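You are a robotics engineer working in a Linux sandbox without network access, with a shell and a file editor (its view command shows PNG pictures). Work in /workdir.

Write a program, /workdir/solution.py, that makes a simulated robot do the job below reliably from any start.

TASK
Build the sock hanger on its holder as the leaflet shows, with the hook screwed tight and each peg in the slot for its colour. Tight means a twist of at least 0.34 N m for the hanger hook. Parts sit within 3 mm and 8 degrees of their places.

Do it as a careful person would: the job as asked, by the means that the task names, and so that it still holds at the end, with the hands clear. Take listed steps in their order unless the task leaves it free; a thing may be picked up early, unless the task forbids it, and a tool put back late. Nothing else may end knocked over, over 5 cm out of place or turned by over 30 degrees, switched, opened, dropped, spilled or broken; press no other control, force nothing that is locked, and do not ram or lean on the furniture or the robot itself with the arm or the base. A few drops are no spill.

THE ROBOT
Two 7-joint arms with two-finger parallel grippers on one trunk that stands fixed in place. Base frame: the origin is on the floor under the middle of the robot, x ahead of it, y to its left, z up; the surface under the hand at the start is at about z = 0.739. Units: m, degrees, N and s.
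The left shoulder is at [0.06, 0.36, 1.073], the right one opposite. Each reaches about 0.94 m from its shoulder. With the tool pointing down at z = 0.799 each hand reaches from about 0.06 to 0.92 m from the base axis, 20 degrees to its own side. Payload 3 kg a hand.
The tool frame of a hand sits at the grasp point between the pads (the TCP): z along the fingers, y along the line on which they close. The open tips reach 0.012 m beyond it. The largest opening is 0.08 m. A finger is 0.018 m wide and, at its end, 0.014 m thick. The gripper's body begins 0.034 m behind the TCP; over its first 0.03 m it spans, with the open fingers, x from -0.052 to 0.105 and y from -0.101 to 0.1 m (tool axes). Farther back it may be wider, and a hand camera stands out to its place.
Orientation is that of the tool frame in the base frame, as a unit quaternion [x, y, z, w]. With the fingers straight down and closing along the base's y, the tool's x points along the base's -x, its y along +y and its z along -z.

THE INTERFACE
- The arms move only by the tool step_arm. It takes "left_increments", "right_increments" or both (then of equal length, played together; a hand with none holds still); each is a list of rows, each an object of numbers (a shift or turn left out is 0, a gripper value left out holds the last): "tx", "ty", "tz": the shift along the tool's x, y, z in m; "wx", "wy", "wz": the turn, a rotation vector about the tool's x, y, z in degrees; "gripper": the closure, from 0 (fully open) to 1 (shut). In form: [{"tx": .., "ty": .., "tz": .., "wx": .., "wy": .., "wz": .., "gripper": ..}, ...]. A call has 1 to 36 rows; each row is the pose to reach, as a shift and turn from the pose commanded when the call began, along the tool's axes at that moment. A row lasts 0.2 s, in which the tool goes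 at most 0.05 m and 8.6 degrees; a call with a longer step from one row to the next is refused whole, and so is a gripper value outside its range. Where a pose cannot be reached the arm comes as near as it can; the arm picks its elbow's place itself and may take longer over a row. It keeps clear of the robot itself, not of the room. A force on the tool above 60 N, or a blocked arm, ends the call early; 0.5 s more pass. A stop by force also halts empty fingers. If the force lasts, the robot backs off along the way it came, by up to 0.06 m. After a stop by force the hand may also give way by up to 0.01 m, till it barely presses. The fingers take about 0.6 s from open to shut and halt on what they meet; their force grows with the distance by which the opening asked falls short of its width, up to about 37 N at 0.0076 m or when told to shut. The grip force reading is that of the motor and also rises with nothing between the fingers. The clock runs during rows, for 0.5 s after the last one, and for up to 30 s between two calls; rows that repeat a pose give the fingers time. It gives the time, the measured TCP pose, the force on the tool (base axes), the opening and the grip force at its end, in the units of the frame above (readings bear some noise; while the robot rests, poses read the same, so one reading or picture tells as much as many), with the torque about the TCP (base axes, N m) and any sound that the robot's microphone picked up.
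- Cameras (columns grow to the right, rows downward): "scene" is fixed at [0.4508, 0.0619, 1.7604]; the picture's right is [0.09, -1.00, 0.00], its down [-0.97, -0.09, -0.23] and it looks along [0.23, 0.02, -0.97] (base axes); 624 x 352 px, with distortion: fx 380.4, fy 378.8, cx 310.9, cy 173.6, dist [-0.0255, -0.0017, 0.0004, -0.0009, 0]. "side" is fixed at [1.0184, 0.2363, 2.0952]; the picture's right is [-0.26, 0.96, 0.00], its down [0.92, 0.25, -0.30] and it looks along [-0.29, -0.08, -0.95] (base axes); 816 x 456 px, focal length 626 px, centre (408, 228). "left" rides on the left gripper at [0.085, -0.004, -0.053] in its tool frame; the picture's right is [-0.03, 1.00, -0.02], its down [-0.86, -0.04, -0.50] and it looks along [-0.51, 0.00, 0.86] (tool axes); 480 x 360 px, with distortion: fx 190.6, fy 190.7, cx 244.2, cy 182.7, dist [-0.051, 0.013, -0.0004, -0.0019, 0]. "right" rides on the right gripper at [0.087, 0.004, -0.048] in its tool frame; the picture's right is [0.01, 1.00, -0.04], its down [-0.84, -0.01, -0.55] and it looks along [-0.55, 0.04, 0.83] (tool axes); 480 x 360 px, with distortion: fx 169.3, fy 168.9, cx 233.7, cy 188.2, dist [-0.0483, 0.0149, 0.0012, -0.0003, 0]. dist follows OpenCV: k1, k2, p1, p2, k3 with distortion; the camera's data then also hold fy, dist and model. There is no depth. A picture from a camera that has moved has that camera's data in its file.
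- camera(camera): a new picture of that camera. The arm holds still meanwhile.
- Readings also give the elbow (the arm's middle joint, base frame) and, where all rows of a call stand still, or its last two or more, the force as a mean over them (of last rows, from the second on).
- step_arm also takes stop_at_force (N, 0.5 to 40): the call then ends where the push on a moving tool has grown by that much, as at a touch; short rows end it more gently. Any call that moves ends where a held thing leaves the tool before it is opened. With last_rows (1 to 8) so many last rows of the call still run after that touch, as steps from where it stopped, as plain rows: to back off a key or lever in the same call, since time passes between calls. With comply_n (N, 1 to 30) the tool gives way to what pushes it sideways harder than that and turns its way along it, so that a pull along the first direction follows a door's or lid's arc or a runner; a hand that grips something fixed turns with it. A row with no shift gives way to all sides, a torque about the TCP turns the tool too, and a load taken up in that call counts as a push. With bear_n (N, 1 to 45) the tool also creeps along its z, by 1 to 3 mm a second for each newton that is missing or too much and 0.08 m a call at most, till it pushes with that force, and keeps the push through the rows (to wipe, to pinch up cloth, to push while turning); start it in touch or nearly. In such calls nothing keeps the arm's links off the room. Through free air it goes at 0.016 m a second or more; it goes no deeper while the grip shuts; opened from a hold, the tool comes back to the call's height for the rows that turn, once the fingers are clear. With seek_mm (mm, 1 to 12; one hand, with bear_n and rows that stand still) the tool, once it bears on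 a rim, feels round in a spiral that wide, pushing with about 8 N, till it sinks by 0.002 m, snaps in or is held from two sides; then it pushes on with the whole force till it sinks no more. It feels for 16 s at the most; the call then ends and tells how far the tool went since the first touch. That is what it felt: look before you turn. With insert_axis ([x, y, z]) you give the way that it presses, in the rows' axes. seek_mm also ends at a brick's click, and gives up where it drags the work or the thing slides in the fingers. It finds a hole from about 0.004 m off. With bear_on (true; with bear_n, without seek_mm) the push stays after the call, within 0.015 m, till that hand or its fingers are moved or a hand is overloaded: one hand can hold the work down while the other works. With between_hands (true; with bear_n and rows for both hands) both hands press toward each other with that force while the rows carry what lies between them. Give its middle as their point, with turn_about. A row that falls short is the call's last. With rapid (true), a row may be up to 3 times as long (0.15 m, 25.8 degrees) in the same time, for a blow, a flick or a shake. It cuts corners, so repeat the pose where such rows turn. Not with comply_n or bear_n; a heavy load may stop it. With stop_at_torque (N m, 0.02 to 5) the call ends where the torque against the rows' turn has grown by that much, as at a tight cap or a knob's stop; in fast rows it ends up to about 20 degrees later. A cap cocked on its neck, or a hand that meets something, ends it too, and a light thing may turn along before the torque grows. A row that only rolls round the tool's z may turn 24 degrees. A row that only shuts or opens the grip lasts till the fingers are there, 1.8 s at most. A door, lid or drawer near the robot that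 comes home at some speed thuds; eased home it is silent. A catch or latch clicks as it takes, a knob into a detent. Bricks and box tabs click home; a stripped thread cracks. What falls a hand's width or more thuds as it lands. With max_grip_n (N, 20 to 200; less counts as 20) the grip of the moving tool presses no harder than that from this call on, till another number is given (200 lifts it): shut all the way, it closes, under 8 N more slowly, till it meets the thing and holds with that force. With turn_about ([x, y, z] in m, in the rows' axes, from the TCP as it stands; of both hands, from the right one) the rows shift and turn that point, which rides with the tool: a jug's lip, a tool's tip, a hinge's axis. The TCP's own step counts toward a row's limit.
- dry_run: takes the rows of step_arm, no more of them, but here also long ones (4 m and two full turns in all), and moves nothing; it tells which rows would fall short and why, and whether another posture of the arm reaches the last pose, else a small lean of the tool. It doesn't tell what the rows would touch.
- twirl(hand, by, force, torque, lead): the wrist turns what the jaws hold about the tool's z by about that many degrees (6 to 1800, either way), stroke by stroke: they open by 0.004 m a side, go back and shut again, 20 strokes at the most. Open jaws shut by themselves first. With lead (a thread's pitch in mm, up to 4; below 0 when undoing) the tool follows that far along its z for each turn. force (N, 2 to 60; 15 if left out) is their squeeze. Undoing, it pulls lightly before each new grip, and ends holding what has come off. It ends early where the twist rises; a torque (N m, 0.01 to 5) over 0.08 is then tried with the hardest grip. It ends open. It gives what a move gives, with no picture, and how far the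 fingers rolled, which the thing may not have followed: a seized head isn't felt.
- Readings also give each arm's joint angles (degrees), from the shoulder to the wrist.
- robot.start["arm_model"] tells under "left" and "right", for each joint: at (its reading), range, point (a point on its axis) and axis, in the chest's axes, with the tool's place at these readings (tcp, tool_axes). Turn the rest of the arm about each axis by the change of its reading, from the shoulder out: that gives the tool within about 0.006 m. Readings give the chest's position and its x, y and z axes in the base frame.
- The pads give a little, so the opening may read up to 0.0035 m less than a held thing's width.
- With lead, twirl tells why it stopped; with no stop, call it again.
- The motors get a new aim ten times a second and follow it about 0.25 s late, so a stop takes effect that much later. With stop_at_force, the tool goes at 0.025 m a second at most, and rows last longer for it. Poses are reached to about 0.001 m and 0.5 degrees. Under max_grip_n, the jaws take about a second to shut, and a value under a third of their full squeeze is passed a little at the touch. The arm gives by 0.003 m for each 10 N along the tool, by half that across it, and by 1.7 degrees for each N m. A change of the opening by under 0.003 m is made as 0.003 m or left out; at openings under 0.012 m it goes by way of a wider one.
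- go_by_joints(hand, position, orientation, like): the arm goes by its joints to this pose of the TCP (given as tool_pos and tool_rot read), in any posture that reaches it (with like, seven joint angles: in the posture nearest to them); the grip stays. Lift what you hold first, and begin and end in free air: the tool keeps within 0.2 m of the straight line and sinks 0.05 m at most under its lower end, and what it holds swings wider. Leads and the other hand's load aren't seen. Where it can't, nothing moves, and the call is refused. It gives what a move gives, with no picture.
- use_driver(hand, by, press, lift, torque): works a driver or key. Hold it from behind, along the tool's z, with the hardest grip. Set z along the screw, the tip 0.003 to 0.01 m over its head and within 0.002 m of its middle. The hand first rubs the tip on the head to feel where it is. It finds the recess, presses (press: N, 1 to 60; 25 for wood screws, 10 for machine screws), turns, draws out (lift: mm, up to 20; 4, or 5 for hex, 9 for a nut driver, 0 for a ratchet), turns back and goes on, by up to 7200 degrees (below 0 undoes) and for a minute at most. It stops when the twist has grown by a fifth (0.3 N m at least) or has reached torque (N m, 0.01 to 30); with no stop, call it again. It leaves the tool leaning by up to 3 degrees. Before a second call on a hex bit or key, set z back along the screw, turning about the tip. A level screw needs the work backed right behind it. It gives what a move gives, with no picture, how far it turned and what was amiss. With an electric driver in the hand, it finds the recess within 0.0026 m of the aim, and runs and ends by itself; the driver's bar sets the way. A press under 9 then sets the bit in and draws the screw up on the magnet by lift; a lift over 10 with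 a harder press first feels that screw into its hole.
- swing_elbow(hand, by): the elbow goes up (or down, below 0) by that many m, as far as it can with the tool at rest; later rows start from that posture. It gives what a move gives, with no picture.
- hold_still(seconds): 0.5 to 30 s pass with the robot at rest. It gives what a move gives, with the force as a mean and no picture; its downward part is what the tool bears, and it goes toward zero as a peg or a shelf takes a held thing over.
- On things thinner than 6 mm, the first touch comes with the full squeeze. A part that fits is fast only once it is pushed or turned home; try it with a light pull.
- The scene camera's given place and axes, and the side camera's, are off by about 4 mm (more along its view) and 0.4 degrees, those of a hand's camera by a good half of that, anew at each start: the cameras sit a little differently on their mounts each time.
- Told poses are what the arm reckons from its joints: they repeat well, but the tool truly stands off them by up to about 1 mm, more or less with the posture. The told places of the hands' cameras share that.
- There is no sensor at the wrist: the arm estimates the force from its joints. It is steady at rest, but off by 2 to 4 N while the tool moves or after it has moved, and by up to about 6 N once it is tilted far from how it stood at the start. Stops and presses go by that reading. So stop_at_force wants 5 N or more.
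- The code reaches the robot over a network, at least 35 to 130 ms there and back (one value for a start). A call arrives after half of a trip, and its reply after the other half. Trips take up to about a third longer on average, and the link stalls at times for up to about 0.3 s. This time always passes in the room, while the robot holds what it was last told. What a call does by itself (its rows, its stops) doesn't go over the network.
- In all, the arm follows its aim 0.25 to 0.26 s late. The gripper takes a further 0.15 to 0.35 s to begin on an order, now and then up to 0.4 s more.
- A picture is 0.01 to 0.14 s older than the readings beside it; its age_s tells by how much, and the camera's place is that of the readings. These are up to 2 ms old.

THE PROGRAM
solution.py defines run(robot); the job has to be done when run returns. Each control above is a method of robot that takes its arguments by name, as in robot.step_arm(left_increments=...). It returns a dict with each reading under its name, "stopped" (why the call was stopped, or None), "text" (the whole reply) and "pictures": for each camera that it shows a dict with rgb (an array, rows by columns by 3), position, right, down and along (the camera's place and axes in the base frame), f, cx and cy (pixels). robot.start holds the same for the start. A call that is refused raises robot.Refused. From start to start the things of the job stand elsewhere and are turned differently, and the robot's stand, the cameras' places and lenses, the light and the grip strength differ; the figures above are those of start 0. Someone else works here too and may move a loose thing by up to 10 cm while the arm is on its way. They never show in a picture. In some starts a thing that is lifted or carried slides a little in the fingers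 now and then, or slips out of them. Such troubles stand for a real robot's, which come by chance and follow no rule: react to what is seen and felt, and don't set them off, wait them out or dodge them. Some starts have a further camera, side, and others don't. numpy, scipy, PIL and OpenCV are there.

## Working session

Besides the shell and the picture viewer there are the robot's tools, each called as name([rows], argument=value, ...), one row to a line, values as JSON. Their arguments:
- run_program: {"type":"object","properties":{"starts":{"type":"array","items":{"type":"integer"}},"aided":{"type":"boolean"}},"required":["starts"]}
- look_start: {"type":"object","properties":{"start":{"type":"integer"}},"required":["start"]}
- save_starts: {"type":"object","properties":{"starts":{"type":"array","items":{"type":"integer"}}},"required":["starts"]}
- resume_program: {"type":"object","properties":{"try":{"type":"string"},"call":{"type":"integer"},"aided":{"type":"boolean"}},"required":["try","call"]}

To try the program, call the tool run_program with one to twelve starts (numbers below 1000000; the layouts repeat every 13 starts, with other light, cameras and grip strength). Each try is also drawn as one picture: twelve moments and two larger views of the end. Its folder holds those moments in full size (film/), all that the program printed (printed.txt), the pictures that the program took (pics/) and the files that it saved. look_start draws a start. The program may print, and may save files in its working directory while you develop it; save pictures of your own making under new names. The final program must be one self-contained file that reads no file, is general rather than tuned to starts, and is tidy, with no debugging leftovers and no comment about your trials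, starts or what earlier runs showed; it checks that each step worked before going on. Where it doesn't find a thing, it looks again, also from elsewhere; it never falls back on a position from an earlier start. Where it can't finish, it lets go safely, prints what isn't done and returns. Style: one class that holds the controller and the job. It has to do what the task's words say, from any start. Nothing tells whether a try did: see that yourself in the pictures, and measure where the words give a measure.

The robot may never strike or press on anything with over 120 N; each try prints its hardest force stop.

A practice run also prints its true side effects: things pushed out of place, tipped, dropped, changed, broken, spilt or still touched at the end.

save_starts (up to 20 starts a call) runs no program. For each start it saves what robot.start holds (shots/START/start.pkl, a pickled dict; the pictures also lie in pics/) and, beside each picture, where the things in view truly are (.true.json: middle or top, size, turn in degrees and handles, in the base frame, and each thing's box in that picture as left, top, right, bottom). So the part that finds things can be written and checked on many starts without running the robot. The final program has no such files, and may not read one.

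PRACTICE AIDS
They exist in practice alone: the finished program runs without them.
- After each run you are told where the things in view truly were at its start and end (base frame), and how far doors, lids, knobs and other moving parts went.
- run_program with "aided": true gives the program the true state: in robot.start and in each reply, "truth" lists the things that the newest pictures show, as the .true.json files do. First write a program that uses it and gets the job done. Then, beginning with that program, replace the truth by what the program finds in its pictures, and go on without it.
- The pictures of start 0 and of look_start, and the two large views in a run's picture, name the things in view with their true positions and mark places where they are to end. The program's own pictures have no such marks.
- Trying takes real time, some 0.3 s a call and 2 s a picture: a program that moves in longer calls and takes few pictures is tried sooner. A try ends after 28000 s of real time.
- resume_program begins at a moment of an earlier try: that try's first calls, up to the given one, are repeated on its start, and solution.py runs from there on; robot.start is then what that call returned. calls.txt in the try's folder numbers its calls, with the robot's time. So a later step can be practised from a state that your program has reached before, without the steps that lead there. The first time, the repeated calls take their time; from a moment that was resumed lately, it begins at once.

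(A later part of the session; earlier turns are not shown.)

```bash
cd /workdir; sed -n 1,420p src/p6*.py
```

```text
# ------------------------------------------------------------------------------ the job

class HangerBuilder:
    """Drives the arms and builds the hanger."""

    def __init__(self, robot):
        self.robot = robot
        self.reading = robot.start
        self.mounts = {hand: np.eye(4) for hand in HANDS}
        self.balances = {hand: np.ones(3) for hand in HANDS}
        self.table, self.scale = TABLE_HEIGHT, 1.0
        self.holder = self.leaflet = self.ground = None
        self.parts, self.seats, self.failed_moves = [], [], []
        self.load = None
        self.aims = {hand: self.tool(hand) for hand in HANDS}

    # Moving

    def tool(self, hand):
        pose = shift(self.reading[hand + "_tool_pos"])
        pose[:3, :3] = Rotation.from_quat(self.reading[hand + "_tool_rot"]).as_matrix()
        return pose

    def opening(self, hand):
        return self.reading[hand + "_grip_width"]

    def play(self, hand, poses, opening=None, **options):
        """Runs the tool through the poses; tells whether nothing stopped it.

        The commanded pose is kept track of; only plain moves, which bear on nothing, correct it by the reading.
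        """
        for first in range(0, len(poses), 20):
            some = poses[first:first + 20]
            rows = rows_for(self.aims[hand], some)
            if opening is not None:
                rows = [{**row, "gripper": float(np.clip(1 - opening / FULL_OPENING, 0, 1))} for row in rows]
            self.reading = self.robot.step_arm(**{hand + "_increments": rows}, **options)
            if self.load and self.load.hand == hand:
                self.load.part.pose = self.tool(hand) @ self.load.in_tool
            followed = "stop_at_force" in options or "bear_n" not in options and self.arrived(hand, some[-1])
            if self.reading["stopped"] or not followed:
                self.aims[hand] = self.tool(hand)
                return False
            self.aims[hand] = blend(some[-1], self.tool(hand), 0 if options else 0.3)
        return True

    def go(self, hand, target, step=0.04, **options):
        return self.play(hand, route(hand, self.aims[hand], target, step), **options)

    def grip(self, hand, opening):
        return self.play(hand, [self.aims[hand]], opening)

    def hover(self, hand, pose, height):
        """A pose at least that far over another, where the hand may open wide."""
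        heights = self.surroundings()[-1]
        return shift(max(height, lift_needed(hand, pose[None], FULL_OPENING, heights)[0] + 5 * MM) * Z) @ pose

    def height_over(self, hand, target):
        return self.tool(hand)[2, 3] - target[2, 3]

    def push(self, hand):
        return self.reading[hand + "_ft_force"][2]

    def press(self, hand, target, force=0.0):
        """Lowers the tool until it touches, then pushes if a force is given; tells whether it reached the target."""
        free = self.height_over(hand, target) < 4 * MM or self.go(hand, shift(4 * MM * Z) @ target, 5 * MM, stop_at_force=7)
        for _ in range(3):
            if free and self.height_over(hand, target) > MM:
                deeper = shift(-(self.height_over(hand, target) + 6 * MM) * Z) @ self.aims[hand]
                free = self.go(hand, deeper, 2 * MM, stop_at_force=7)
        self.bear_down(hand, target, force)
        return self.height_over(hand, target) < 2.5 * MM

    def bear_down(self, hand, target, force):
        """Builds a push up in short strokes, and keeps it straight although the loaded arm gives outward.

        At the target, a held part only gets somewhat more than it took on the way. Tells whether it met a firm stop.
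        """
        inward, needed = unit((posture(hand, target).shoulder - target[:3, 3]) * (1, 1, 0)), 0
        for _ in range(16):
            height, push = self.height_over(hand, target), self.push(hand)
            needed = push if height > 2 * MM or self.load is None else needed
            stroke = min(5 * MM, GIVE_PER_NEWTON * (min(force, needed + 17) - push), height + 3 * MM)
            aim = shift(((self.aims[hand] - target)[2, 3] - stroke) * Z + GIVE_PER_NEWTON / 3 * (push + 3) * inward) @ target
            if stroke < 1.5 * MM or not self.go(hand, aim, 3 * MM, stop_at_force=25):
                break
        self.relax(hand)
        return push > needed + 8

    def relax(self, hand):
        """Takes the push off a tool that bears on something, and leaves it where it is."""
        if self.push(hand) > 5:
            self.go(hand, shift(-MM * Z) @ self.tool(hand))

    def feel_in(self, hand, width=4):
        """Feels round for the hole on whose rim the load bears."""
        down = -self.aims[hand][2, :3]
        self.play(hand, [self.aims[hand]] * 3, bear_n=10, seek_mm=width, insert_axis=down.tolist())
        self.aims[hand] = shift(-GIVE_PER_NEWTON * self.push(hand) * Z) @ self.tool(hand)
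        self.relax(hand)

    def work_in(self, hand, target, force=0.0):
        """Presses the tool down to the target, feeling for the way where it catches; tells whether it got there."""
        if self.press(hand, target, force):
            return True
        if self.load and not self.holding():
            return False
        self.feel_in(hand)
        return self.press(hand, shift((self.tool(hand) - target)[:3, 3] * (1, 1, 0)) @ target, max(force, 15))

    def others(self, *parts):
        return [other for other in self.parts if all(other is not part for part in parts)]

    def surroundings(self, *but):
        return relief(self.others(*but), self.table, self.scale)

    def path_to(self, hand, target):
        """Poses that lead to the target over everything that is in the way."""
        start, load = self.aims[hand], self.load if self.load and self.load.hand == hand else None
        heights = self.surroundings(load and load.part)[-1]
        line = np.array([start] + route(hand, start, target, 0.015))
        lifts = np.max([lift_needed(hand, line, opening, heights) for opening in (0.01, 0.045, FULL_OPENING)], 0)
        if load:
            points = apply(load.in_tool, self.scale * part_points(load.part.kind))
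            lifts = np.maximum(lifts, depth_in(heights, placed(line, points)).max(1))
        level = (line[:, 2, 3] + lifts).max() + 0.025 if len(line) > 3 else 0
        corners = [start] + [shift(max(level - pose[2, 3], 0) * Z) @ pose for pose in (start, target)] + [target]
        legs = [route(hand, a, b) + [b] for a, b in zip(corners, corners[1:]) if not np.allclose(a, b)]
        return sum(legs, [])[:-1] or [target]

    def arrived(self, hand, target):
        distance, angle = gap(self.tool(hand), target)
        return distance < 5 * MM and angle < 3

    def is_parked(self, hand):
        return np.linalg.norm(self.tool(hand)[:3, 3] - PARKED * (1, SIDES[hand], 1)) < 0.03

    def park(self, hand):
        if not self.is_parked(hand):
            self.play(hand, self.path_to(hand, pointing_down(PARKED * (1, SIDES[hand], 1))))

    def straighten(self, hand):
        """Gives an arm its plain posture again if its elbow has wandered far to the side."""
        if abs(self.reading[hand + "_joint angles"][2]) > 55:
            self.park(hand)
            pose = dict(position=list(self.reading[hand + "_tool_pos"]), orientation=list(self.reading[hand + "_tool_rot"]))
            with suppress(self.robot.Refused):
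                self.reading = self.robot.go_by_joints(hand=hand, like=PARKED_JOINTS, **pose)
                self.aims[hand] = self.tool(hand)

    def travel(self, hand, target, opening=None):
        """Takes a hand to a pose in free air, with the other hand out of the way; an empty one feels its way down."""
        self.park(HANDS[hand == "left"])
        if self.load is None:
            self.straighten(hand)
        descent = 0 if self.load else max(self.table + CLEAR_HEIGHT - target[2, 3], 0)
        over = shift(descent * Z) @ target
        if not self.play(hand, self.path_to(hand, over), opening) and not self.reading["stopped"]:
            self.play(hand, self.path_to(hand, over), opening)
        if descent and self.arrived(hand, over):
            self.go(hand, target, 5 * MM, stop_at_force=12)
        return self.arrived(hand, target)

    # Looking

    def look(self, hand):
        picture = self.robot.camera(camera=hand)["pictures"][hand]
        return make_view(picture, hand, self.tool(hand), self.opening(hand), self.mounts[hand], self.balances[hand])

    def look_at(self, point, distance, yaw=0.0, pitch=0.0, hands=HANDS):
        """A picture of a point from about that distance, with the tool turned about so."""
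        options = np.array(list(product(range(-40, 41, 20), (-10, 0, 10, 20, 30), (20, 30, 40), (1, 1.25, 1.6, 2, 2.6))))
        tools = np.array([pointing_down(point, yaw + more, lean)
                          @ shift(-CAMERA_IN_TOOL - times * distance * turn(Y, -angle)[:3, 2])
                          for more, lean, angle, times in options])
        prices = np.abs(options - (0, pitch, 30, 1)) @ (1 / 20, 1 / 10, 1 / 20, 6)
        maps = self.surroundings()
        costs = np.array([prices + pose_costs(hand, shift(-0.02 * Z) @ tools, FULL_OPENING, maps)
                          + 2 * self.is_parked(hand) for hand in hands])
        number, best = np.unravel_index(costs.argmin(), costs.shape)
        if np.isfinite(costs.min()):
            self.travel(hands[number], tools[best], FULL_OPENING)
        return self.look(hands[number])

    def overview(self, attempt):
        """Pictures of the whole table, from somewhat other places at each attempt."""
        views = []
        for hand, x, y in OVERVIEW:
            place = (x, y, 1.05) + 0.05 * np.sin(2 * attempt) * (X + Y)
            self.travel(hand, pointing_down(place, 0, -10), FULL_OPENING)
            views.append(self.look(hand))
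        return views

    def survey(self):
        """Finds the holder, calibrates the hand cameras on it and finds all other things."""
        views = []
        for attempt in range(3):
            views += self.overview(attempt)
            for hand in HANDS:
                self.balances[hand][:] = white_balance([view.rgb for view in views if view.hand == hand])
            if self.holder is None:
                views += self.calibrate(views)
            if self.holder is not None:
                self.parts = [self.holder] + find_racks(views, self.table, self.scale)
                self.leaflet = find_leaflet(views, self.table, self.scale, self.parts)
                pegs = [part for part in self.parts if part.kind == "peg"]
                tops = [colour_at(views, apply(peg.pose, MM * SIZE.head_height * Z)) for peg in pegs]
                if self.leaflet is not None and sum(top is not None for top in tops) == 12:
                    break
        else:
            raise RuntimeError("the holder, the racks or the leaflet can't be found")
        for peg, colour in zip(pegs, share_out_colours(tops)):
            peg.colour = colour
        self.parts.append(self.leaflet)
        missing = []
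        for kinds, colour in ((["hub", "hook"], "teal"), (["arm"] * 4, "white")):
            for part in find_loose(kinds, colour, views, self.table, self.scale, self.parts):
                self.parts.append(part)
                kinds.remove(part.kind)
            missing += [new_part(kind, self.holder.pose, colour) for kind in kinds]
        self.ground = table_top(self.parts, self.holder.pose[:3, 3], self.scale)
        for part in missing:
            self.search(part)

    def calibrate(self, views):
        """Measures the holder, the kit's scale and the cameras' mounts from close by."""
        found = fit_holder(holder_guesses(views), views)
        if found.share < 0.45:
            return []
        pose = found.holder.pose
        leaflet = find_leaflet(views, pose[2, 3], found.scale, [found.holder])
        self.parts = [part for part in (found.holder, leaflet) if part is not None]
        close = [self.look_at(apply(pose, 0.04 * Z), distance, SIDES[hand] * yaw, pitch, [hand]) for hand in HANDS
                 for distance, yaw, pitch in ((0.21, 45, 0), (0.21, 0, 20), (0.19, -45, 0), (0.21, -120, 0))]
        found = fit_holder([shift(lift * MM * Z) @ pose for lift in (-7, 0, 7)], views + close)
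        if found.share > 0.55:
            self.holder, self.scale, self.table = found.holder, found.scale, found.holder.pose[2, 3]
            for hand in HANDS:
                self.mounts[hand][:] = found.mounts[hand]
        return close

    def read_leaflet(self):
        for yaw in (0, 25, -25):
            order = read_plan(self.look_at(apply(self.leaflet.pose, PLAN_VIEW), 0.2, yaw, 15), self.leaflet)
            if order is not None:
                return order
        raise RuntimeError("the leaflet's colours can't be read")

    def lay_out(self, colours):
        """The seats of all parts, grouped in the leaflet's steps."""
        s, size = SIZE, self.scale * MM

        def seat(kind, colour, name, on, place, depth, yaw=0):
            return new_place(turn(Z, yaw) @ shift(size * place), on, size * depth, kind=kind, colour=colour, name=name)

        holder = new_place(self.holder.pose, part=self.holder)
        hub = seat("hub", "teal", "hub", holder, (s.socket_top - s.hub_bottom) * Z, s.hub_bottom)
        arm_place = (s.hub_hole_at - s.tenon_at) * X + s.arm_seat * Z
        arms = [seat("arm", "white", f"arm {n + 1}", hub, arm_place, s.hub_top - s.arm_seat, 90 * n) for n in range(4)]
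        hook_height = s.arm_seat + s.arm_top
        hook = seat("hook", "teal", "hook", hub, hook_height * Z, s.stud_top - hook_height)
        pegs = [[seat("peg", colour, f"{colour} peg of {arm.name}", arm,
                      (s.slot_first + slot * s.slot_pitch) * X + s.arm_top * Z, s.peg_length) for arm in arms]
                for slot, colour in enumerate(colours)]
        return [[hub], arms, [hook], *pegs]

    def with_pegs(self, part):
        """A part together with the pegs that hang in it."""
        return [part] + [peg for peg in self.parts if peg.carrier is part]

    def refit(self, body, views, freedom, guesses=None, pivot=None):
        """Fits parts anew from guessed poses of the first one; tells whether the pictures show them."""
        trials = [[new_part(part.kind, guess @ inverse(body[0].pose) @ part.pose) for part in body]
                  for guess in guesses or [body[0].pose]]
        results = [fit(trial, views, self.scale, freedom, (6, 4, 3, 2, 2), self.others(*body),
                       None if pivot is None else shift(apply(trial[0].pose, pivot))) for trial in trials]
        shares = [result.share * (result.count >= 12) for result in results]
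        if max(shares) > 0.55:
            for part, found in zip(body, trials[np.argmax(shares)]):
                part.pose = found.pose
        return max(shares) > 0.55

    def follow(self, place, views):
        """Measures anew a part that sits in its place, within the play that it has there."""
        part, tenon = place.part, self.scale * MM * SIZE.tenon_at * X
        if part.kind == "rack":
            return self.refit(self.with_pegs(part), views, (2, 2, 0, 0, 0, 1.5))
        if part.kind != "arm":
            turns = [pose_of(place) @ turn(Z, angle) for angle in (0, -2, 2)]
            return self.refit([part], views, (0.5, 0.5, 0, 0, 0, 1.5), turns)
        swings = [pose_of(place) @ shift(tenon) @ turn(Z, angle) @ shift(-tenon) for angle in range(-9, 10, 3)]
        return self.refit(self.with_pegs(part), views, (1.5, 1.5, 0, 0, 0, 2), [part.pose] + swings, tenon)

    def shows_colour(self, part, views):
        if part.kind == "peg" and part.pose[2, 2] > 0.9:
            rgb = colour_at(views, apply(part.pose, MM * SIZE.head_height * Z))
            return rgb is not None and nearest_colour(rgb) == part.colour
        matches = [evidence(view, part.colour, self.table, self.scale, self.others(part)) for view in views]
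        score, area = silhouette_score(part, views, matches, self.scale)
        return score > 0.2 * area

    def confirm(self, part, views):
        """Tells whether a loose part still is about where it was, and measures it anew."""
        if part.carrier is not None:
            shown = self.refit(self.with_pegs(part.carrier), views, (3, 3, 0, 0, 0, 2))
        else:
            lean = 0 if is_upright(part) else 1
            guesses = look_alikes(part) if abs(part.pose[2, 2]) > 0.7 else None
            shown = self.refit([part], views, (4, 4, lean / 5, lean, lean, 4), guesses)
        in_shade = part.kind == "arm" and abs(part.pose[2, 0]) > 0.9
        return shown and (in_shade or self.shows_colour(part, views))

    def search(self, part):
        """Looks for a part that isn't where it was thought to be: first around there, then all over the table."""
        rack, near, tried = part.carrier, np.r_[part.pose[:2, 3], self.table], []
        self.parts = self.others(part) if rack is None else self.parts
        views = [self.look_at(near, 0.3, yaw) for yaw in (-70, 70)]
        if rack is not None and rack.kind == "rack":
            if refind_rack(self.with_pegs(rack), views, self.table, self.scale, self.parts) and self.confirm(part, views):
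                return True
        self.parts, part.carrier = self.others(part), None
        for attempt in range(3):
            views += self.overview(attempt - 1) if attempt else []
            ground = cv2.dilate(self.ground, np.ones((61 + 70 * attempt,) * 2))
            places = colour_spots(part.colour, views, near, ground, self.scale, self.parts)
            for place in [place for place in places if all(np.linalg.norm(place - other) > 0.04 for other in tried)][:3]:
                close = [self.look_at(place, 0.16, yaw) for yaw in (-110, 0, 110)]
                part.pose = find_tumbled(part, close, place, self.table, self.scale, self.parts)
                if part.pose is not None:
                    self.take_note(part, close[-1])
                    return True
                views += close
                tried += [place] if attempt else []
        return False

    def take_note(self, part, view):
        """Adds a part that was found again; a peg may have dropped into a slot, and its own slot is as good as any."""
        empty = [seat for seat in self.seats if seat.kind == "peg" and seat.part is None]
        for slot in self.rack_slots() + empty if part.kind == "peg" and part.pose[2, 2] > 0.95 else ():
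            *aside, height = (inverse(pose_of(slot)) @ part.pose)[:3, 3]
            if np.linalg.norm(aside) < 8 * MM and -5 * MM < height < 50 * MM:
                part.pose, part.carrier = shift(max(height, 0) * Z) @ pose_of(slot), slot.on.part
                self.parts.append(part)
                if slot.colour == part.colour and self.sits(part, slot, view):
                    slot.part = part
                elif slot.colour is not None and height < 15 * MM:
                    raise RuntimeError(f"a {part.colour} peg is stuck halfway in a slot")
                return
        self.parts.append(part)

    # Planning

    def rack_slots(self):
        """The empty slots of the racks."""
        slots = [new_place(local, new_place(rack.pose, part=rack), self.scale * MM * SIZE.peg_length, colour=None)
                 for rack in self.parts if rack.kind == "rack" for local in rack_places(np.eye(4), self.scale)]
        return [slot for slot in slots if all(gap(pose_of(slot), other.pose)[0] > 0.015 for other in self.parts)]

    def stations(self, part, maps):
        """Places where a part can be put down to be taken anew, each with a way round for it."""
        places = []
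        if part.kind != "peg" or part.pose[2, 2] < 0.9:
            spots = map(new_place, free_spots(part, maps, self.ground, self.holder.pose[:3, 3], self.scale))
            places += [(spot, way) for spot in spots for way in ways_down(part, spot.local, self.scale)]
        if part.kind == "peg":
            places += product(self.rack_slots(), ways_in("peg"))
        return places

    def way_out(self, part, others):
        """The shift that gets a part out from under the others, or None."""
        if part.carrier is not None:
            return 0 * Z
        roofs, walls = (relief([other for other in others if other.kind not in kinds], self.table, self.scale)[0]
                        for kinds in (["holder"], ["hub", "arm", "hook"]))
        return way_free(part, self.scale, roofs, walls, self.holder.pose[:3, 3])

    def taking_costs(self, part, grips, others=None):
        """Costs by hand and grip of taking a part from among the others."""
        others = others or self.others(part)
        way = self.way_out(part, others)
        if way is None:
            return np.full((len(HANDS), len(grips.poses)), np.inf)
        poses = [shift(share * way) @ part.pose for share in np.linspace(0, 1, 5 if way.any() else 1)]
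        costs = holding_costs(poses, grips, relief(others, self.table, self.scale)).max(0) + REGRIP_COST * way.any()
        for failed in self.failed_moves:
            if failed.part is part:
                costs[HANDS.index(failed.hand)] += [3 * (gap(grip, failed.grip)[1] < 8) for grip in grips.poses]
        return costs

    def plan(self, part, seats, aside=False):
        """For each seat, the part's next move on its cheapest way there.

        With aside, that move ends on a spot that will stay clear of the hanger.
        """
        grips, maps = firm_grips(part.kind, self.scale), self.surroundings(part)
        start = self.taking_costs(part, grips)
        ends = [[(seat, way) for way in ways_in(part.kind)] for seat in seats]
        goals = [ending_costs(ways, grips, maps) + fitting_costs(part.kind, ways, grips) for ways in ends]
        moves = [cheapest_move(part, grips, ways, start + costs + (np.inf if aside else 0)) for ways, costs in zip(ends, goals)]
        if max(move.cost for move in moves) < 2 * REGRIP_COST:
            return moves
        if aside:
            maps = relief(self.others(part) + [stand_in(seat) for seat in self.seats[:5]], self.table, self.scale)
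        stops = self.stations(part, maps)
        stop_costs = ending_costs(stops, grips, maps)
        onward = np.array([onward_costs(costs, stops, stop_costs) for costs in goals])[..., None, None]
        moves = [cheapest_move(part, grips, stops, start + stop_costs + rest, move) for move, rest in zip(moves, onward)]
        if min(move.cost for move in moves) < ROUGH_COST or part.carrier is not None:
            return moves
        grips = rough_grips(part, self.scale)
        best = np.argsort(self.taking_costs(part, grips).min(0))[:60]
        grips = grip_set(*(values[best] for values in vars(grips).values()))
        totals = self.taking_costs(part, grips) + ending_costs(stops, grips, maps) + ROUGH_COST / 2
        totals[[place.on is not None or tilt_between(place.local @ way, part.pose) > 3 for place, way in stops]] = np.inf
        return [cheapest_move(part, grips, stops, totals + rest.clip(0, ROUGH_COST), move) for move, rest in zip(moves, onward)]

    def hemmed_in_by(self, seat, loose):
        """The loose parts that will be hard to take once a seat is filled."""
        def is_hemmed_in(part):
            grips = firm_grips(part.kind, self.scale)
```

```bash
cd /workdir; sed -n 420,810p src/p6*.py
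```

```text
            grips = firm_grips(part.kind, self.scale)
            before, after = (self.taking_costs(part, grips, self.others(part) + more).min() for more in ([], [stand_in(seat)]))
            return after >= before + 5

        return [part for part in loose if seat.kind in ("hub", "arm") and part.kind in ("arm", "hook")
                and gap(part.pose, pose_of(seat))[0] < 0.28 and is_hemmed_in(part)]

    def make_room(self, kind):
        """The move that takes a part off again because it hems a loose one of that kind in, or None."""
        filled = [seat for seat in self.seats if seat.part is not None]
        on_top = [seat for seat in filled if not any(other.on is seat or other.kind == "hook" for other in filled)]
        loose = [part for part in self.others(*(seat.part for seat in filled)) if part.kind == kind]
        for part, seat in product(loose, on_top):
            if np.isfinite(self.taking_costs(part, rough_grips(part, self.scale), self.others(part, seat.part))).any():
                seat.part.carrier = seat.on.part
                move = self.plan(seat.part, [seat], aside=True)[0]
                if np.isfinite(move.cost):
                    seat.part = None
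                    return move
                seat.part.carrier = None
        return None

    def next_move(self, seats):
        """The move to make for a step's empty seats, with the loose parts shared out among them, or None."""
        loose = self.others(*(seat.part for seat in self.seats))
        wanted = [part for part in loose if (part.kind, part.colour) == (seats[0].kind, seats[0].colour)]
        in_the_way = [self.hemmed_in_by(seat, loose) for seat in seats]
        options = [self.plan(part, seats) for part in wanted]
        costs = np.reshape([[min(move.cost, 1000) for move in row] for row in options], (-1, len(seats)))
        allowed = [(i, j) for i, j in np.argwhere(costs < 1000) if all(part is wanted[i] for part in in_the_way[j])]
        shared_out = [pair for pair in zip(*linear_sum_assignment(costs)) if pair in allowed and costs[pair] < ROUGH_COST / 2]
        if allowed:
            i, j = max(shared_out, key=costs.item) if shared_out else min(allowed, key=costs.item)
            return options[i][j]
        moves = [move for part in loose if any(part is other for other in sum(in_the_way, [])) for move in
                 self.plan(part, [seat for seat in self.seats if seat.kind == part.kind and seat.part is None], aside=True)]
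        moves = [move for move in moves if np.isfinite(move.cost)] or [options[i][j] for i, j in np.argwhere(costs < 1000)]
        return min(moves, key=lambda move: move.cost, default=None)

    # Handling parts

    def holding(self):
        return self.opening(self.load.hand) > 2.5 * MM

    def reach_for(self, hand, target, opening):
        """Brings the open fingers down round a part; tells whether nothing was in their way."""
        self.grip(hand, opening)
        if self.go(hand, shift(0.04 * Z) @ target, 0.02):
            self.go(hand, target, 5 * MM, stop_at_force=9)
        return gap(self.tool(hand), target)[0] < 3 * MM

    def pick(self, move):
        """Takes the part; gives None if it has to be planned for anew, else whether it is held."""
        hand, part = move.hand, move.part
        above = self.hover(hand, part.pose @ move.grip, 0.06)
        if self.travel(hand, above, FULL_OPENING) and not self.confirm(part, [self.look(hand)]):
            if not self.confirm(part, [self.look_at(middle_of(part, self.scale), 0.2, yaw) for yaw in (-45, 45)]):
                self.search(part)
                return None
            self.travel(hand, above, FULL_OPENING)
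        if not self.arrived(hand, above):
            return False
        target, way = part.pose @ move.grip, self.way_out(part, self.others(part))
        cost = pose_costs(hand, target[None], move.opening, self.surroundings(part))[0]
        if way is None or np.isinf(cost) or gap(above, target)[1] > 20:
            return None
        if self.reach_for(hand, target, move.opening):
            self.grip(hand, 0.0)
            self.load = Record(move=move, part=part, hand=hand, in_tool=inverse(move.grip), way_out=way)
            if self.holding() and (move.rough or abs(self.opening(hand) - move.width) < 3.5 * MM):
                return True
        self.let_go(move)
        return False

    def lift_out(self, move):
        hand, part = move.hand, move.part
        if self.load.way_out.any():
            self.go(hand, shift(DRAG_HEIGHT * Z) @ self.aims[hand], 5 * MM, stop_at_force=6)
            self.go(hand, shift(self.load.way_out) @ self.aims[hand], 5 * MM, stop_at_force=10)
        self.go(hand, shift((0.025 if part.carrier is None else 0.085) * Z) @ self.aims[hand], 0.012)
        part.carrier = None

    def aim(self, move):
        """Brings the load over its place by a picture that shows both; gives the tool's end pose, or None."""
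        hand, part, place = move.hand, move.part, move.place
        above = shift((0.03 if place.on is None else place.depth + 8 * MM) * Z)
        target = pose_of(place) @ move.way @ inverse(self.load.in_tool)
        for _ in range(3):
            if not (self.holding() and self.travel(hand, above @ target) and self.holding()):
                return None
            if place.on is None:
                return target
            view = self.look(hand)
            if part.kind != "peg":
                self.load.in_tool = measure_held(part, view, self.scale, self.others(part))
            self.follow(place.on, [view])
            before, target = target, pose_of(place) @ move.way @ inverse(self.load.in_tool)
            distance, angle = gap(before, target)
            if distance < 4 * MM and angle < 3:
                break
            nearly_in = shift((3 * MM + place.depth / 6) * Z) @ target
            if np.isinf(pose_costs(hand, nearly_in[None], move.opening, self.surroundings(part))[0]):
                return None
        self.play(hand, route(hand, self.aims[hand], above @ target, 5 * MM) + [above @ target])
        return target if self.holding() else None

    def insert_peg(self, move, target):
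        """Lowers a peg into a slot, trying a little to each side while it lands on the rim.

        Once in, it stays: drawing it out of the push fit would lift the hanger.
        """
        hand, slot = move.hand, pose_of(move.place)
        for aside in PROBES:
            tried = shift(slot[:3, :2] @ aside) @ target
            entry, rim = (shift((height - move.way[2, 3]) * Z) @ tried for height in (PUSH_FIT_LENGTH, move.place.depth))
            if aside.any():
                self.play(hand, [shift(6 * MM * Z) @ pose for pose in (self.aims[hand], self.aims[hand], rim, rim)])
            free = self.go(hand, entry, 5 * MM, stop_at_force=7)
            if self.height_over(hand, rim) < -4 * MM:
                if not free and self.holding():
                    self.feel_in(hand, 3)
                if self.holding():
                    short, in_arm = shift(min(move.way[2, 3], 4 * MM) * Z), move.place.on.part.kind == "arm"
                    home = self.bear_down(hand, short @ tried, PUSH_FIT_FORCE if in_arm else 15)
                    move.place.wants_push = in_arm and not home
                return True
            if not self.holding():
                break
        return False

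    def insert(self, move, target):
        """Lowers the load into its place, feeling for the way where it catches; tells whether it went in."""
        hand, place = move.hand, move.place
        if place.on is None:
            self.press(hand, target)
            return self.holding()
        if move.part.kind == "peg":
            return self.insert_peg(move, target)
        if move.part.kind == "hook":
            target = shift((place.depth - MM) * Z) @ target
        return self.work_in(hand, target) and self.holding()

    def deliver(self, move):
        """Puts the load in its place, aiming anew each time that it misses; tells whether it is in."""
        for _ in range(3):
            target = self.aim(move)
            if target is None:
                return False
            if self.insert(move, target):
                return True
            self.go(move.hand, shift((move.place.depth + 8 * MM) * Z) @ self.aims[move.hand], 0.012)
        return False

    def put_aside(self, move):
        """Changes a move so that it puts the load down to be taken anew, and does so; tells whether it is down."""
        maps = self.surroundings(move.part)
        stops = self.stations(move.part, maps)
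        tools = np.reshape([pose_of(place) @ way @ inverse(self.load.in_tool) for place, way in stops], (-1, 4, 4))
        costs = pose_costs(move.hand, shift(3 * MM * Z) @ tools, move.opening, maps)
        while self.holding() and np.isfinite(costs).any():
            best = costs.argmin()
            move.place, move.way = stops[best]
            if self.deliver(move):
                return True
            costs[np.linalg.norm((tools - tools[best])[:, :3, 3], axis=1) < 0.04] = np.inf
        return False

    def let_go(self, move):
        self.load = None
        if self.opening(move.hand) < move.opening - 2 * MM:
            self.grip(move.hand, max(move.opening, self.opening(move.hand) + 8 * MM))
        self.go(move.hand, self.hover(move.hand, self.aims[move.hand], 0.045), 0.015)

    def twist(self, hand):
        return self.reading[hand + "_wrist_torque"][2]

    def tighten(self, hand, tools, idle_twist):
        """Turns the held hook through poses a degree apart, a few at a time; tells whether the twist rose to tight."""
        while tools and self.holding():
            twists = []
            while not twists or len(twists) < 3 and np.mean(twists) > TIGHT_TWIST:
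                self.go(hand, tools[0], stop_at_torque=2 * TIGHT_TWIST)
                twists.append(self.twist(hand) - idle_twist)
            if np.mean(twists) > TIGHT_TWIST:
                return True
            tools = tools[1 if twists[0] > TIGHT_TWIST / 3 else 4:]
        return False

    def screw(self, move):
        """Runs the hook down the stud in half turns, letting go of its ring to go back; tells whether it is tight."""
        hand, hook, seat, idle_twists = move.hand, move.part, pose_of(move.place), [self.twist(move.hand)]
        pose = shift([*seat[:2, 3], hook.pose[2, 3]]) @ turn(Z, heading(hook.pose[:3, 0]))
        grip, caught = inverse(pose) @ self.aims[hand], False
        for stroke in range(22):
            by = max(SIDES[hand] * posture(hand, pose @ grip).roll + 100, 10)
            turns = [pose @ turn(Z, -angle) @ shift(-self.scale * THREAD_LEAD * angle / 360 * Z) for angle in range(int(by))]
            tools = [shift(-MM * Z) @ turned @ grip for turned in turns]
            if caught or (turns[-1] - seat)[2, 3] < 2 * MM:
                if self.tighten(hand, tools, np.median(idle_twists)):
                    return True
                caught = False
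            else:
                caught = not self.play(hand, tools[::8], stop_at_torque=0.5)
                idle_twists += [] if caught else [self.twist(hand)]
            pose = shift(turns[-1][:3, 3]) @ turn(Z, heading(hook.pose[:3, 0]))
            grip = max((move.grip, move.grip @ turn(Z, 180)), key=lambda g: SIDES[hand] * posture(hand, pose @ g).roll)
            load, self.load, hook.pose = self.load, None, pose
            self.grip(hand, 0.06)
            self.go(hand, pose @ grip)
            if stroke % 3 == 1 and self.refit([hook], [self.look(hand)], (0.3, 0.3, 3, 0, 0, 5)):
                pose = shift([*pose[:2, 3], hook.pose[2, 3]]) @ turn(Z, heading(pose[:3, 0]))
            if not self.go(hand, pose @ grip):
                break
            self.grip(hand, 0.0)
            self.load, load.in_tool = load, inverse(grip)
            if not self.holding():
                break
        return False

    def height_in_place(self, part, place, view):
        """How far over its place a picture shows the part, or None if it isn't there."""
        self.follow(place.on, [view])
        wanted = pose_of(place)
        if part.kind == "hook":
            wanted = shift(wanted[:3, 3]) @ turn(Z, heading(part.pose[:3, 0]))
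        guesses = [shift(z * MM * Z) @ wanted for z in range(0, 30 if part.kind == "peg" else 1, 4)]
        freedom = {"arm": (2, 2, 2, 0.3, 0.3, 3), "peg": (0.2, 0.2, 2, 0, 0, 0)}.get(part.kind, (0.2, 0.2, 2, 0, 0, 3))
        if not (self.refit([part], [view], freedom, guesses) and self.shows_colour(part, [view]) and is_upright(part)):
            return None
        return part.pose[2, 3] - wanted[2, 3]

    def push_home(self, peg, place):
        """Presses on the middle of a peg's head with the tips of the shut fingers."""
        top = apply(pose_of(place), self.scale * MM * SIZE.head_height * Z)
        tools = np.array([pointing_down(top, yaw, pitch) @ shift(-TIP_EDGE * (np.sign(pitch), 1, 1))
                          for yaw, pitch in product(range(0, 360, 10), (0, -15, 15))])
        maps = self.surroundings(peg)
        costs = np.array([pose_costs(hand, tools, 0.0, maps) + self.is_parked(hand) for hand in HANDS])
        number, best = np.unravel_index(costs.argmin(), costs.shape)
        hand, target, place.wants_push = HANDS[number], tools[best], False
        if np.isfinite(costs.min()) and self.travel(hand, self.hover(hand, target, 0.045), 0.0):
            self.work_in(hand, target, PUSH_FIT_FORCE)
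            self.go(hand, self.hover(hand, target, 0.045), 0.015)

    def sits(self, part, place, view):
        """Tells whether the part is in its place, looking again if in doubt; a peg that may stand proud is pushed home."""
        for yaw in (0, 60, -60, None):
            height = self.height_in_place(part, place, view)
            if height is not None and abs(height) < (1.8 if part.kind == "peg" else 2.5) * MM and not place.wants_push:
                part.pose = levelled(shift(-height * Z) @ part.pose)
                return True
            if yaw is None:
                return False
            if place.on.part.kind == "arm" and (height is not None or yaw and self.follow(place.on, [view])):
                self.push_home(part, place)
            view = self.look_at(pose_of(place)[:3, 3], 0.16, yaw)

    def carry_out(self, move):
        """Takes a part to its place, and sees that it is there or else where it went; tells whether all went to plan."""
        hand, part = move.hand, move.part
        picked = self.pick(move)
        if not picked:
            self.failed_moves += [move] if picked is False else []
            return False
        done = part.kind == "hook" and move.place.on is not None and gap(part.pose, pose_of(move.place))[0] < 0.016
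        if not done:
            self.lift_out(move)
            done = self.deliver(move)
        if not done and self.grip(hand, 0.0) and self.holding():
            self.failed_moves.append(move)
            done = self.put_aside(move)
        place = move.place
        if done and part.kind == "hook" and place.on is not None:
            done = self.screw(move)
        self.let_go(move)
        if done and place.on is None and not move.rough:
            part.pose = pose_of(place)
        elif done and place.on is not None and self.sits(part, place, self.look(hand)):
            place.part = part
            part.carrier = place.on.part if part.kind == "peg" else None
        else:
            self.search(part)
            return False
        return True

    def inspect(self):
        """Sees that the hub and the arms are still in their seats, and looks for those that aren't."""
        hub, doubtful = self.seats[0], [seat for seat in self.seats[:5] if seat.part is not None]
        for yaw in (0, 50, -50) if doubtful else ():
            view = self.look_at(apply(self.holder.pose, 0.08 * Z), 0.22, yaw, -10)
            self.follow(hub.on, [view])
            shown = [seat for seat in doubtful if self.follow(seat, [view])]
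            doubtful = [seat for seat in doubtful if not any(seat is other or seat is hub for other in shown)]
            if not doubtful:
                return
        if self.seats[5].part is not None:
            raise RuntimeError("the hanger has come off its holder")
        lost = [seat.part for seat in doubtful]
        self.parts = self.others(*lost)
        for seat, part in zip(doubtful, lost):
            seat.part = None
            self.search(part)

    def square_up(self):
        """Lines the hub and the arms up with the holder; they all have some play. Tells whether they are square."""
        hub, *arms = self.seats[:5]
        extras = np.zeros(len(arms))
        for attempt in range(13):
            turns = np.array([heading((inverse(pose_of(hub) @ arm.local) @ arm.part.pose)[:3, 0]) for arm in arms])
            hub_turn = heading((inverse(pose_of(hub)) @ hub.part.pose)[:3, 0])
            error = max(np.abs(turns).max(), np.abs(turns - hub_turn).max() / 2.7)
            if attempt == 12 or error < 0.8 + 0.03 * attempt:
                return error < 1.5
            worst = np.abs(turns - hub_turn / 3).argmax()
            side = np.sign(hub_turn / 3 - turns[worst])
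            self.swing(arms[worst], side * SOCKET_PLAY + extras[worst])
            extras[worst] += 0.7 * side
            self.inspect()

    def swing(self, seat, beyond):
        """Leads an arm by a peg beyond its line and back onto it; clamped, it turns in the hub only at the hub's stop."""
        centre, grips, moves = pose_of(seat.on), firm_grips("peg", self.scale), []
        motions = [centre @ turn(Z, angle) @ seat.local @ inverse(seat.part.pose) for angle in (beyond, 0)]
        for peg in self.with_pegs(seat.part)[1:]:
            costs = holding_costs([peg.pose] + [motion @ peg.pose for motion in motions], grips, self.surroundings(peg)).max(0)
            costs += [[self.is_parked(hand) - 200 * gap(peg.pose, centre)[0]] for hand in HANDS]
            moves.append(cheapest_move(peg, grips, [(seat, np.eye(4))], costs[None]))
        move = min(moves, key=lambda move: move.cost)
        if np.isinf(move.cost):
            return
        hand, target = move.hand, shift(2 * MM * Z) @ move.part.pose @ move.grip
        if self.travel(hand, self.hover(hand, target, 0.05), move.opening):
            if self.reach_for(hand, target, move.opening):
                self.grip(hand, 0.0)
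                for motion in motions:
                    self.go(hand, motion @ target, 2 * MM, stop_at_force=20)
            self.let_go(move)

    # The job

    def advance(self, step):
        """Makes one move toward filling the seats of a step of the leaflet."""
        kind, colour, empty = step[0].kind, step[0].colour, [seat for seat in step if seat.part is None]
        move = self.next_move(empty) or self.make_room(kind)
        if move is None:
            known = sum((part.kind, part.colour) == (kind, colour) for part in self.parts)
            if known == len(step) or not self.search(new_part(kind, self.holder.pose, colour)):
                raise RuntimeError(f"no {colour} {kind} can be brought to its seat")
        elif not self.carry_out(move) or all(seat.part is not None for seat in step):
            self.inspect()

    def build(self):
        self.survey()
        steps = self.lay_out(self.read_leaflet())
        self.seats = sum(steps, [])
        for _ in range(MOST_MOVES):
            open_steps = [step for step in steps if any(seat.part is None for seat in step)]
            if not open_steps:
                break
            self.advance(open_steps[0])
        else:
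            raise RuntimeError("too many moves went wrong")
        if not self.square_up():
            raise RuntimeError("the arms don't line up with the holder")

    def work(self):
        """Builds the hanger as far as that can be done, and ends with the hands empty and clear."""
        try:
            self.build()
        except (RuntimeError, self.robot.Refused) as trouble:
            empty = ", ".join(seat.name for seat in self.seats if seat.part is None) if self.seats else "all"
            print(f"The hanger isn't finished: {trouble}. Parts not in place: {empty or 'none'}.")
            if self.load is not None:
                move = self.load.move
                if gap(move.part.pose, pose_of(move.place))[0] > move.place.depth + 3 * MM:
                    self.put_aside(move)
                self.let_go(move)
        for hand in HANDS:
            self.park(hand)


def run(robot):
    HangerBuilder(robot).work()
```

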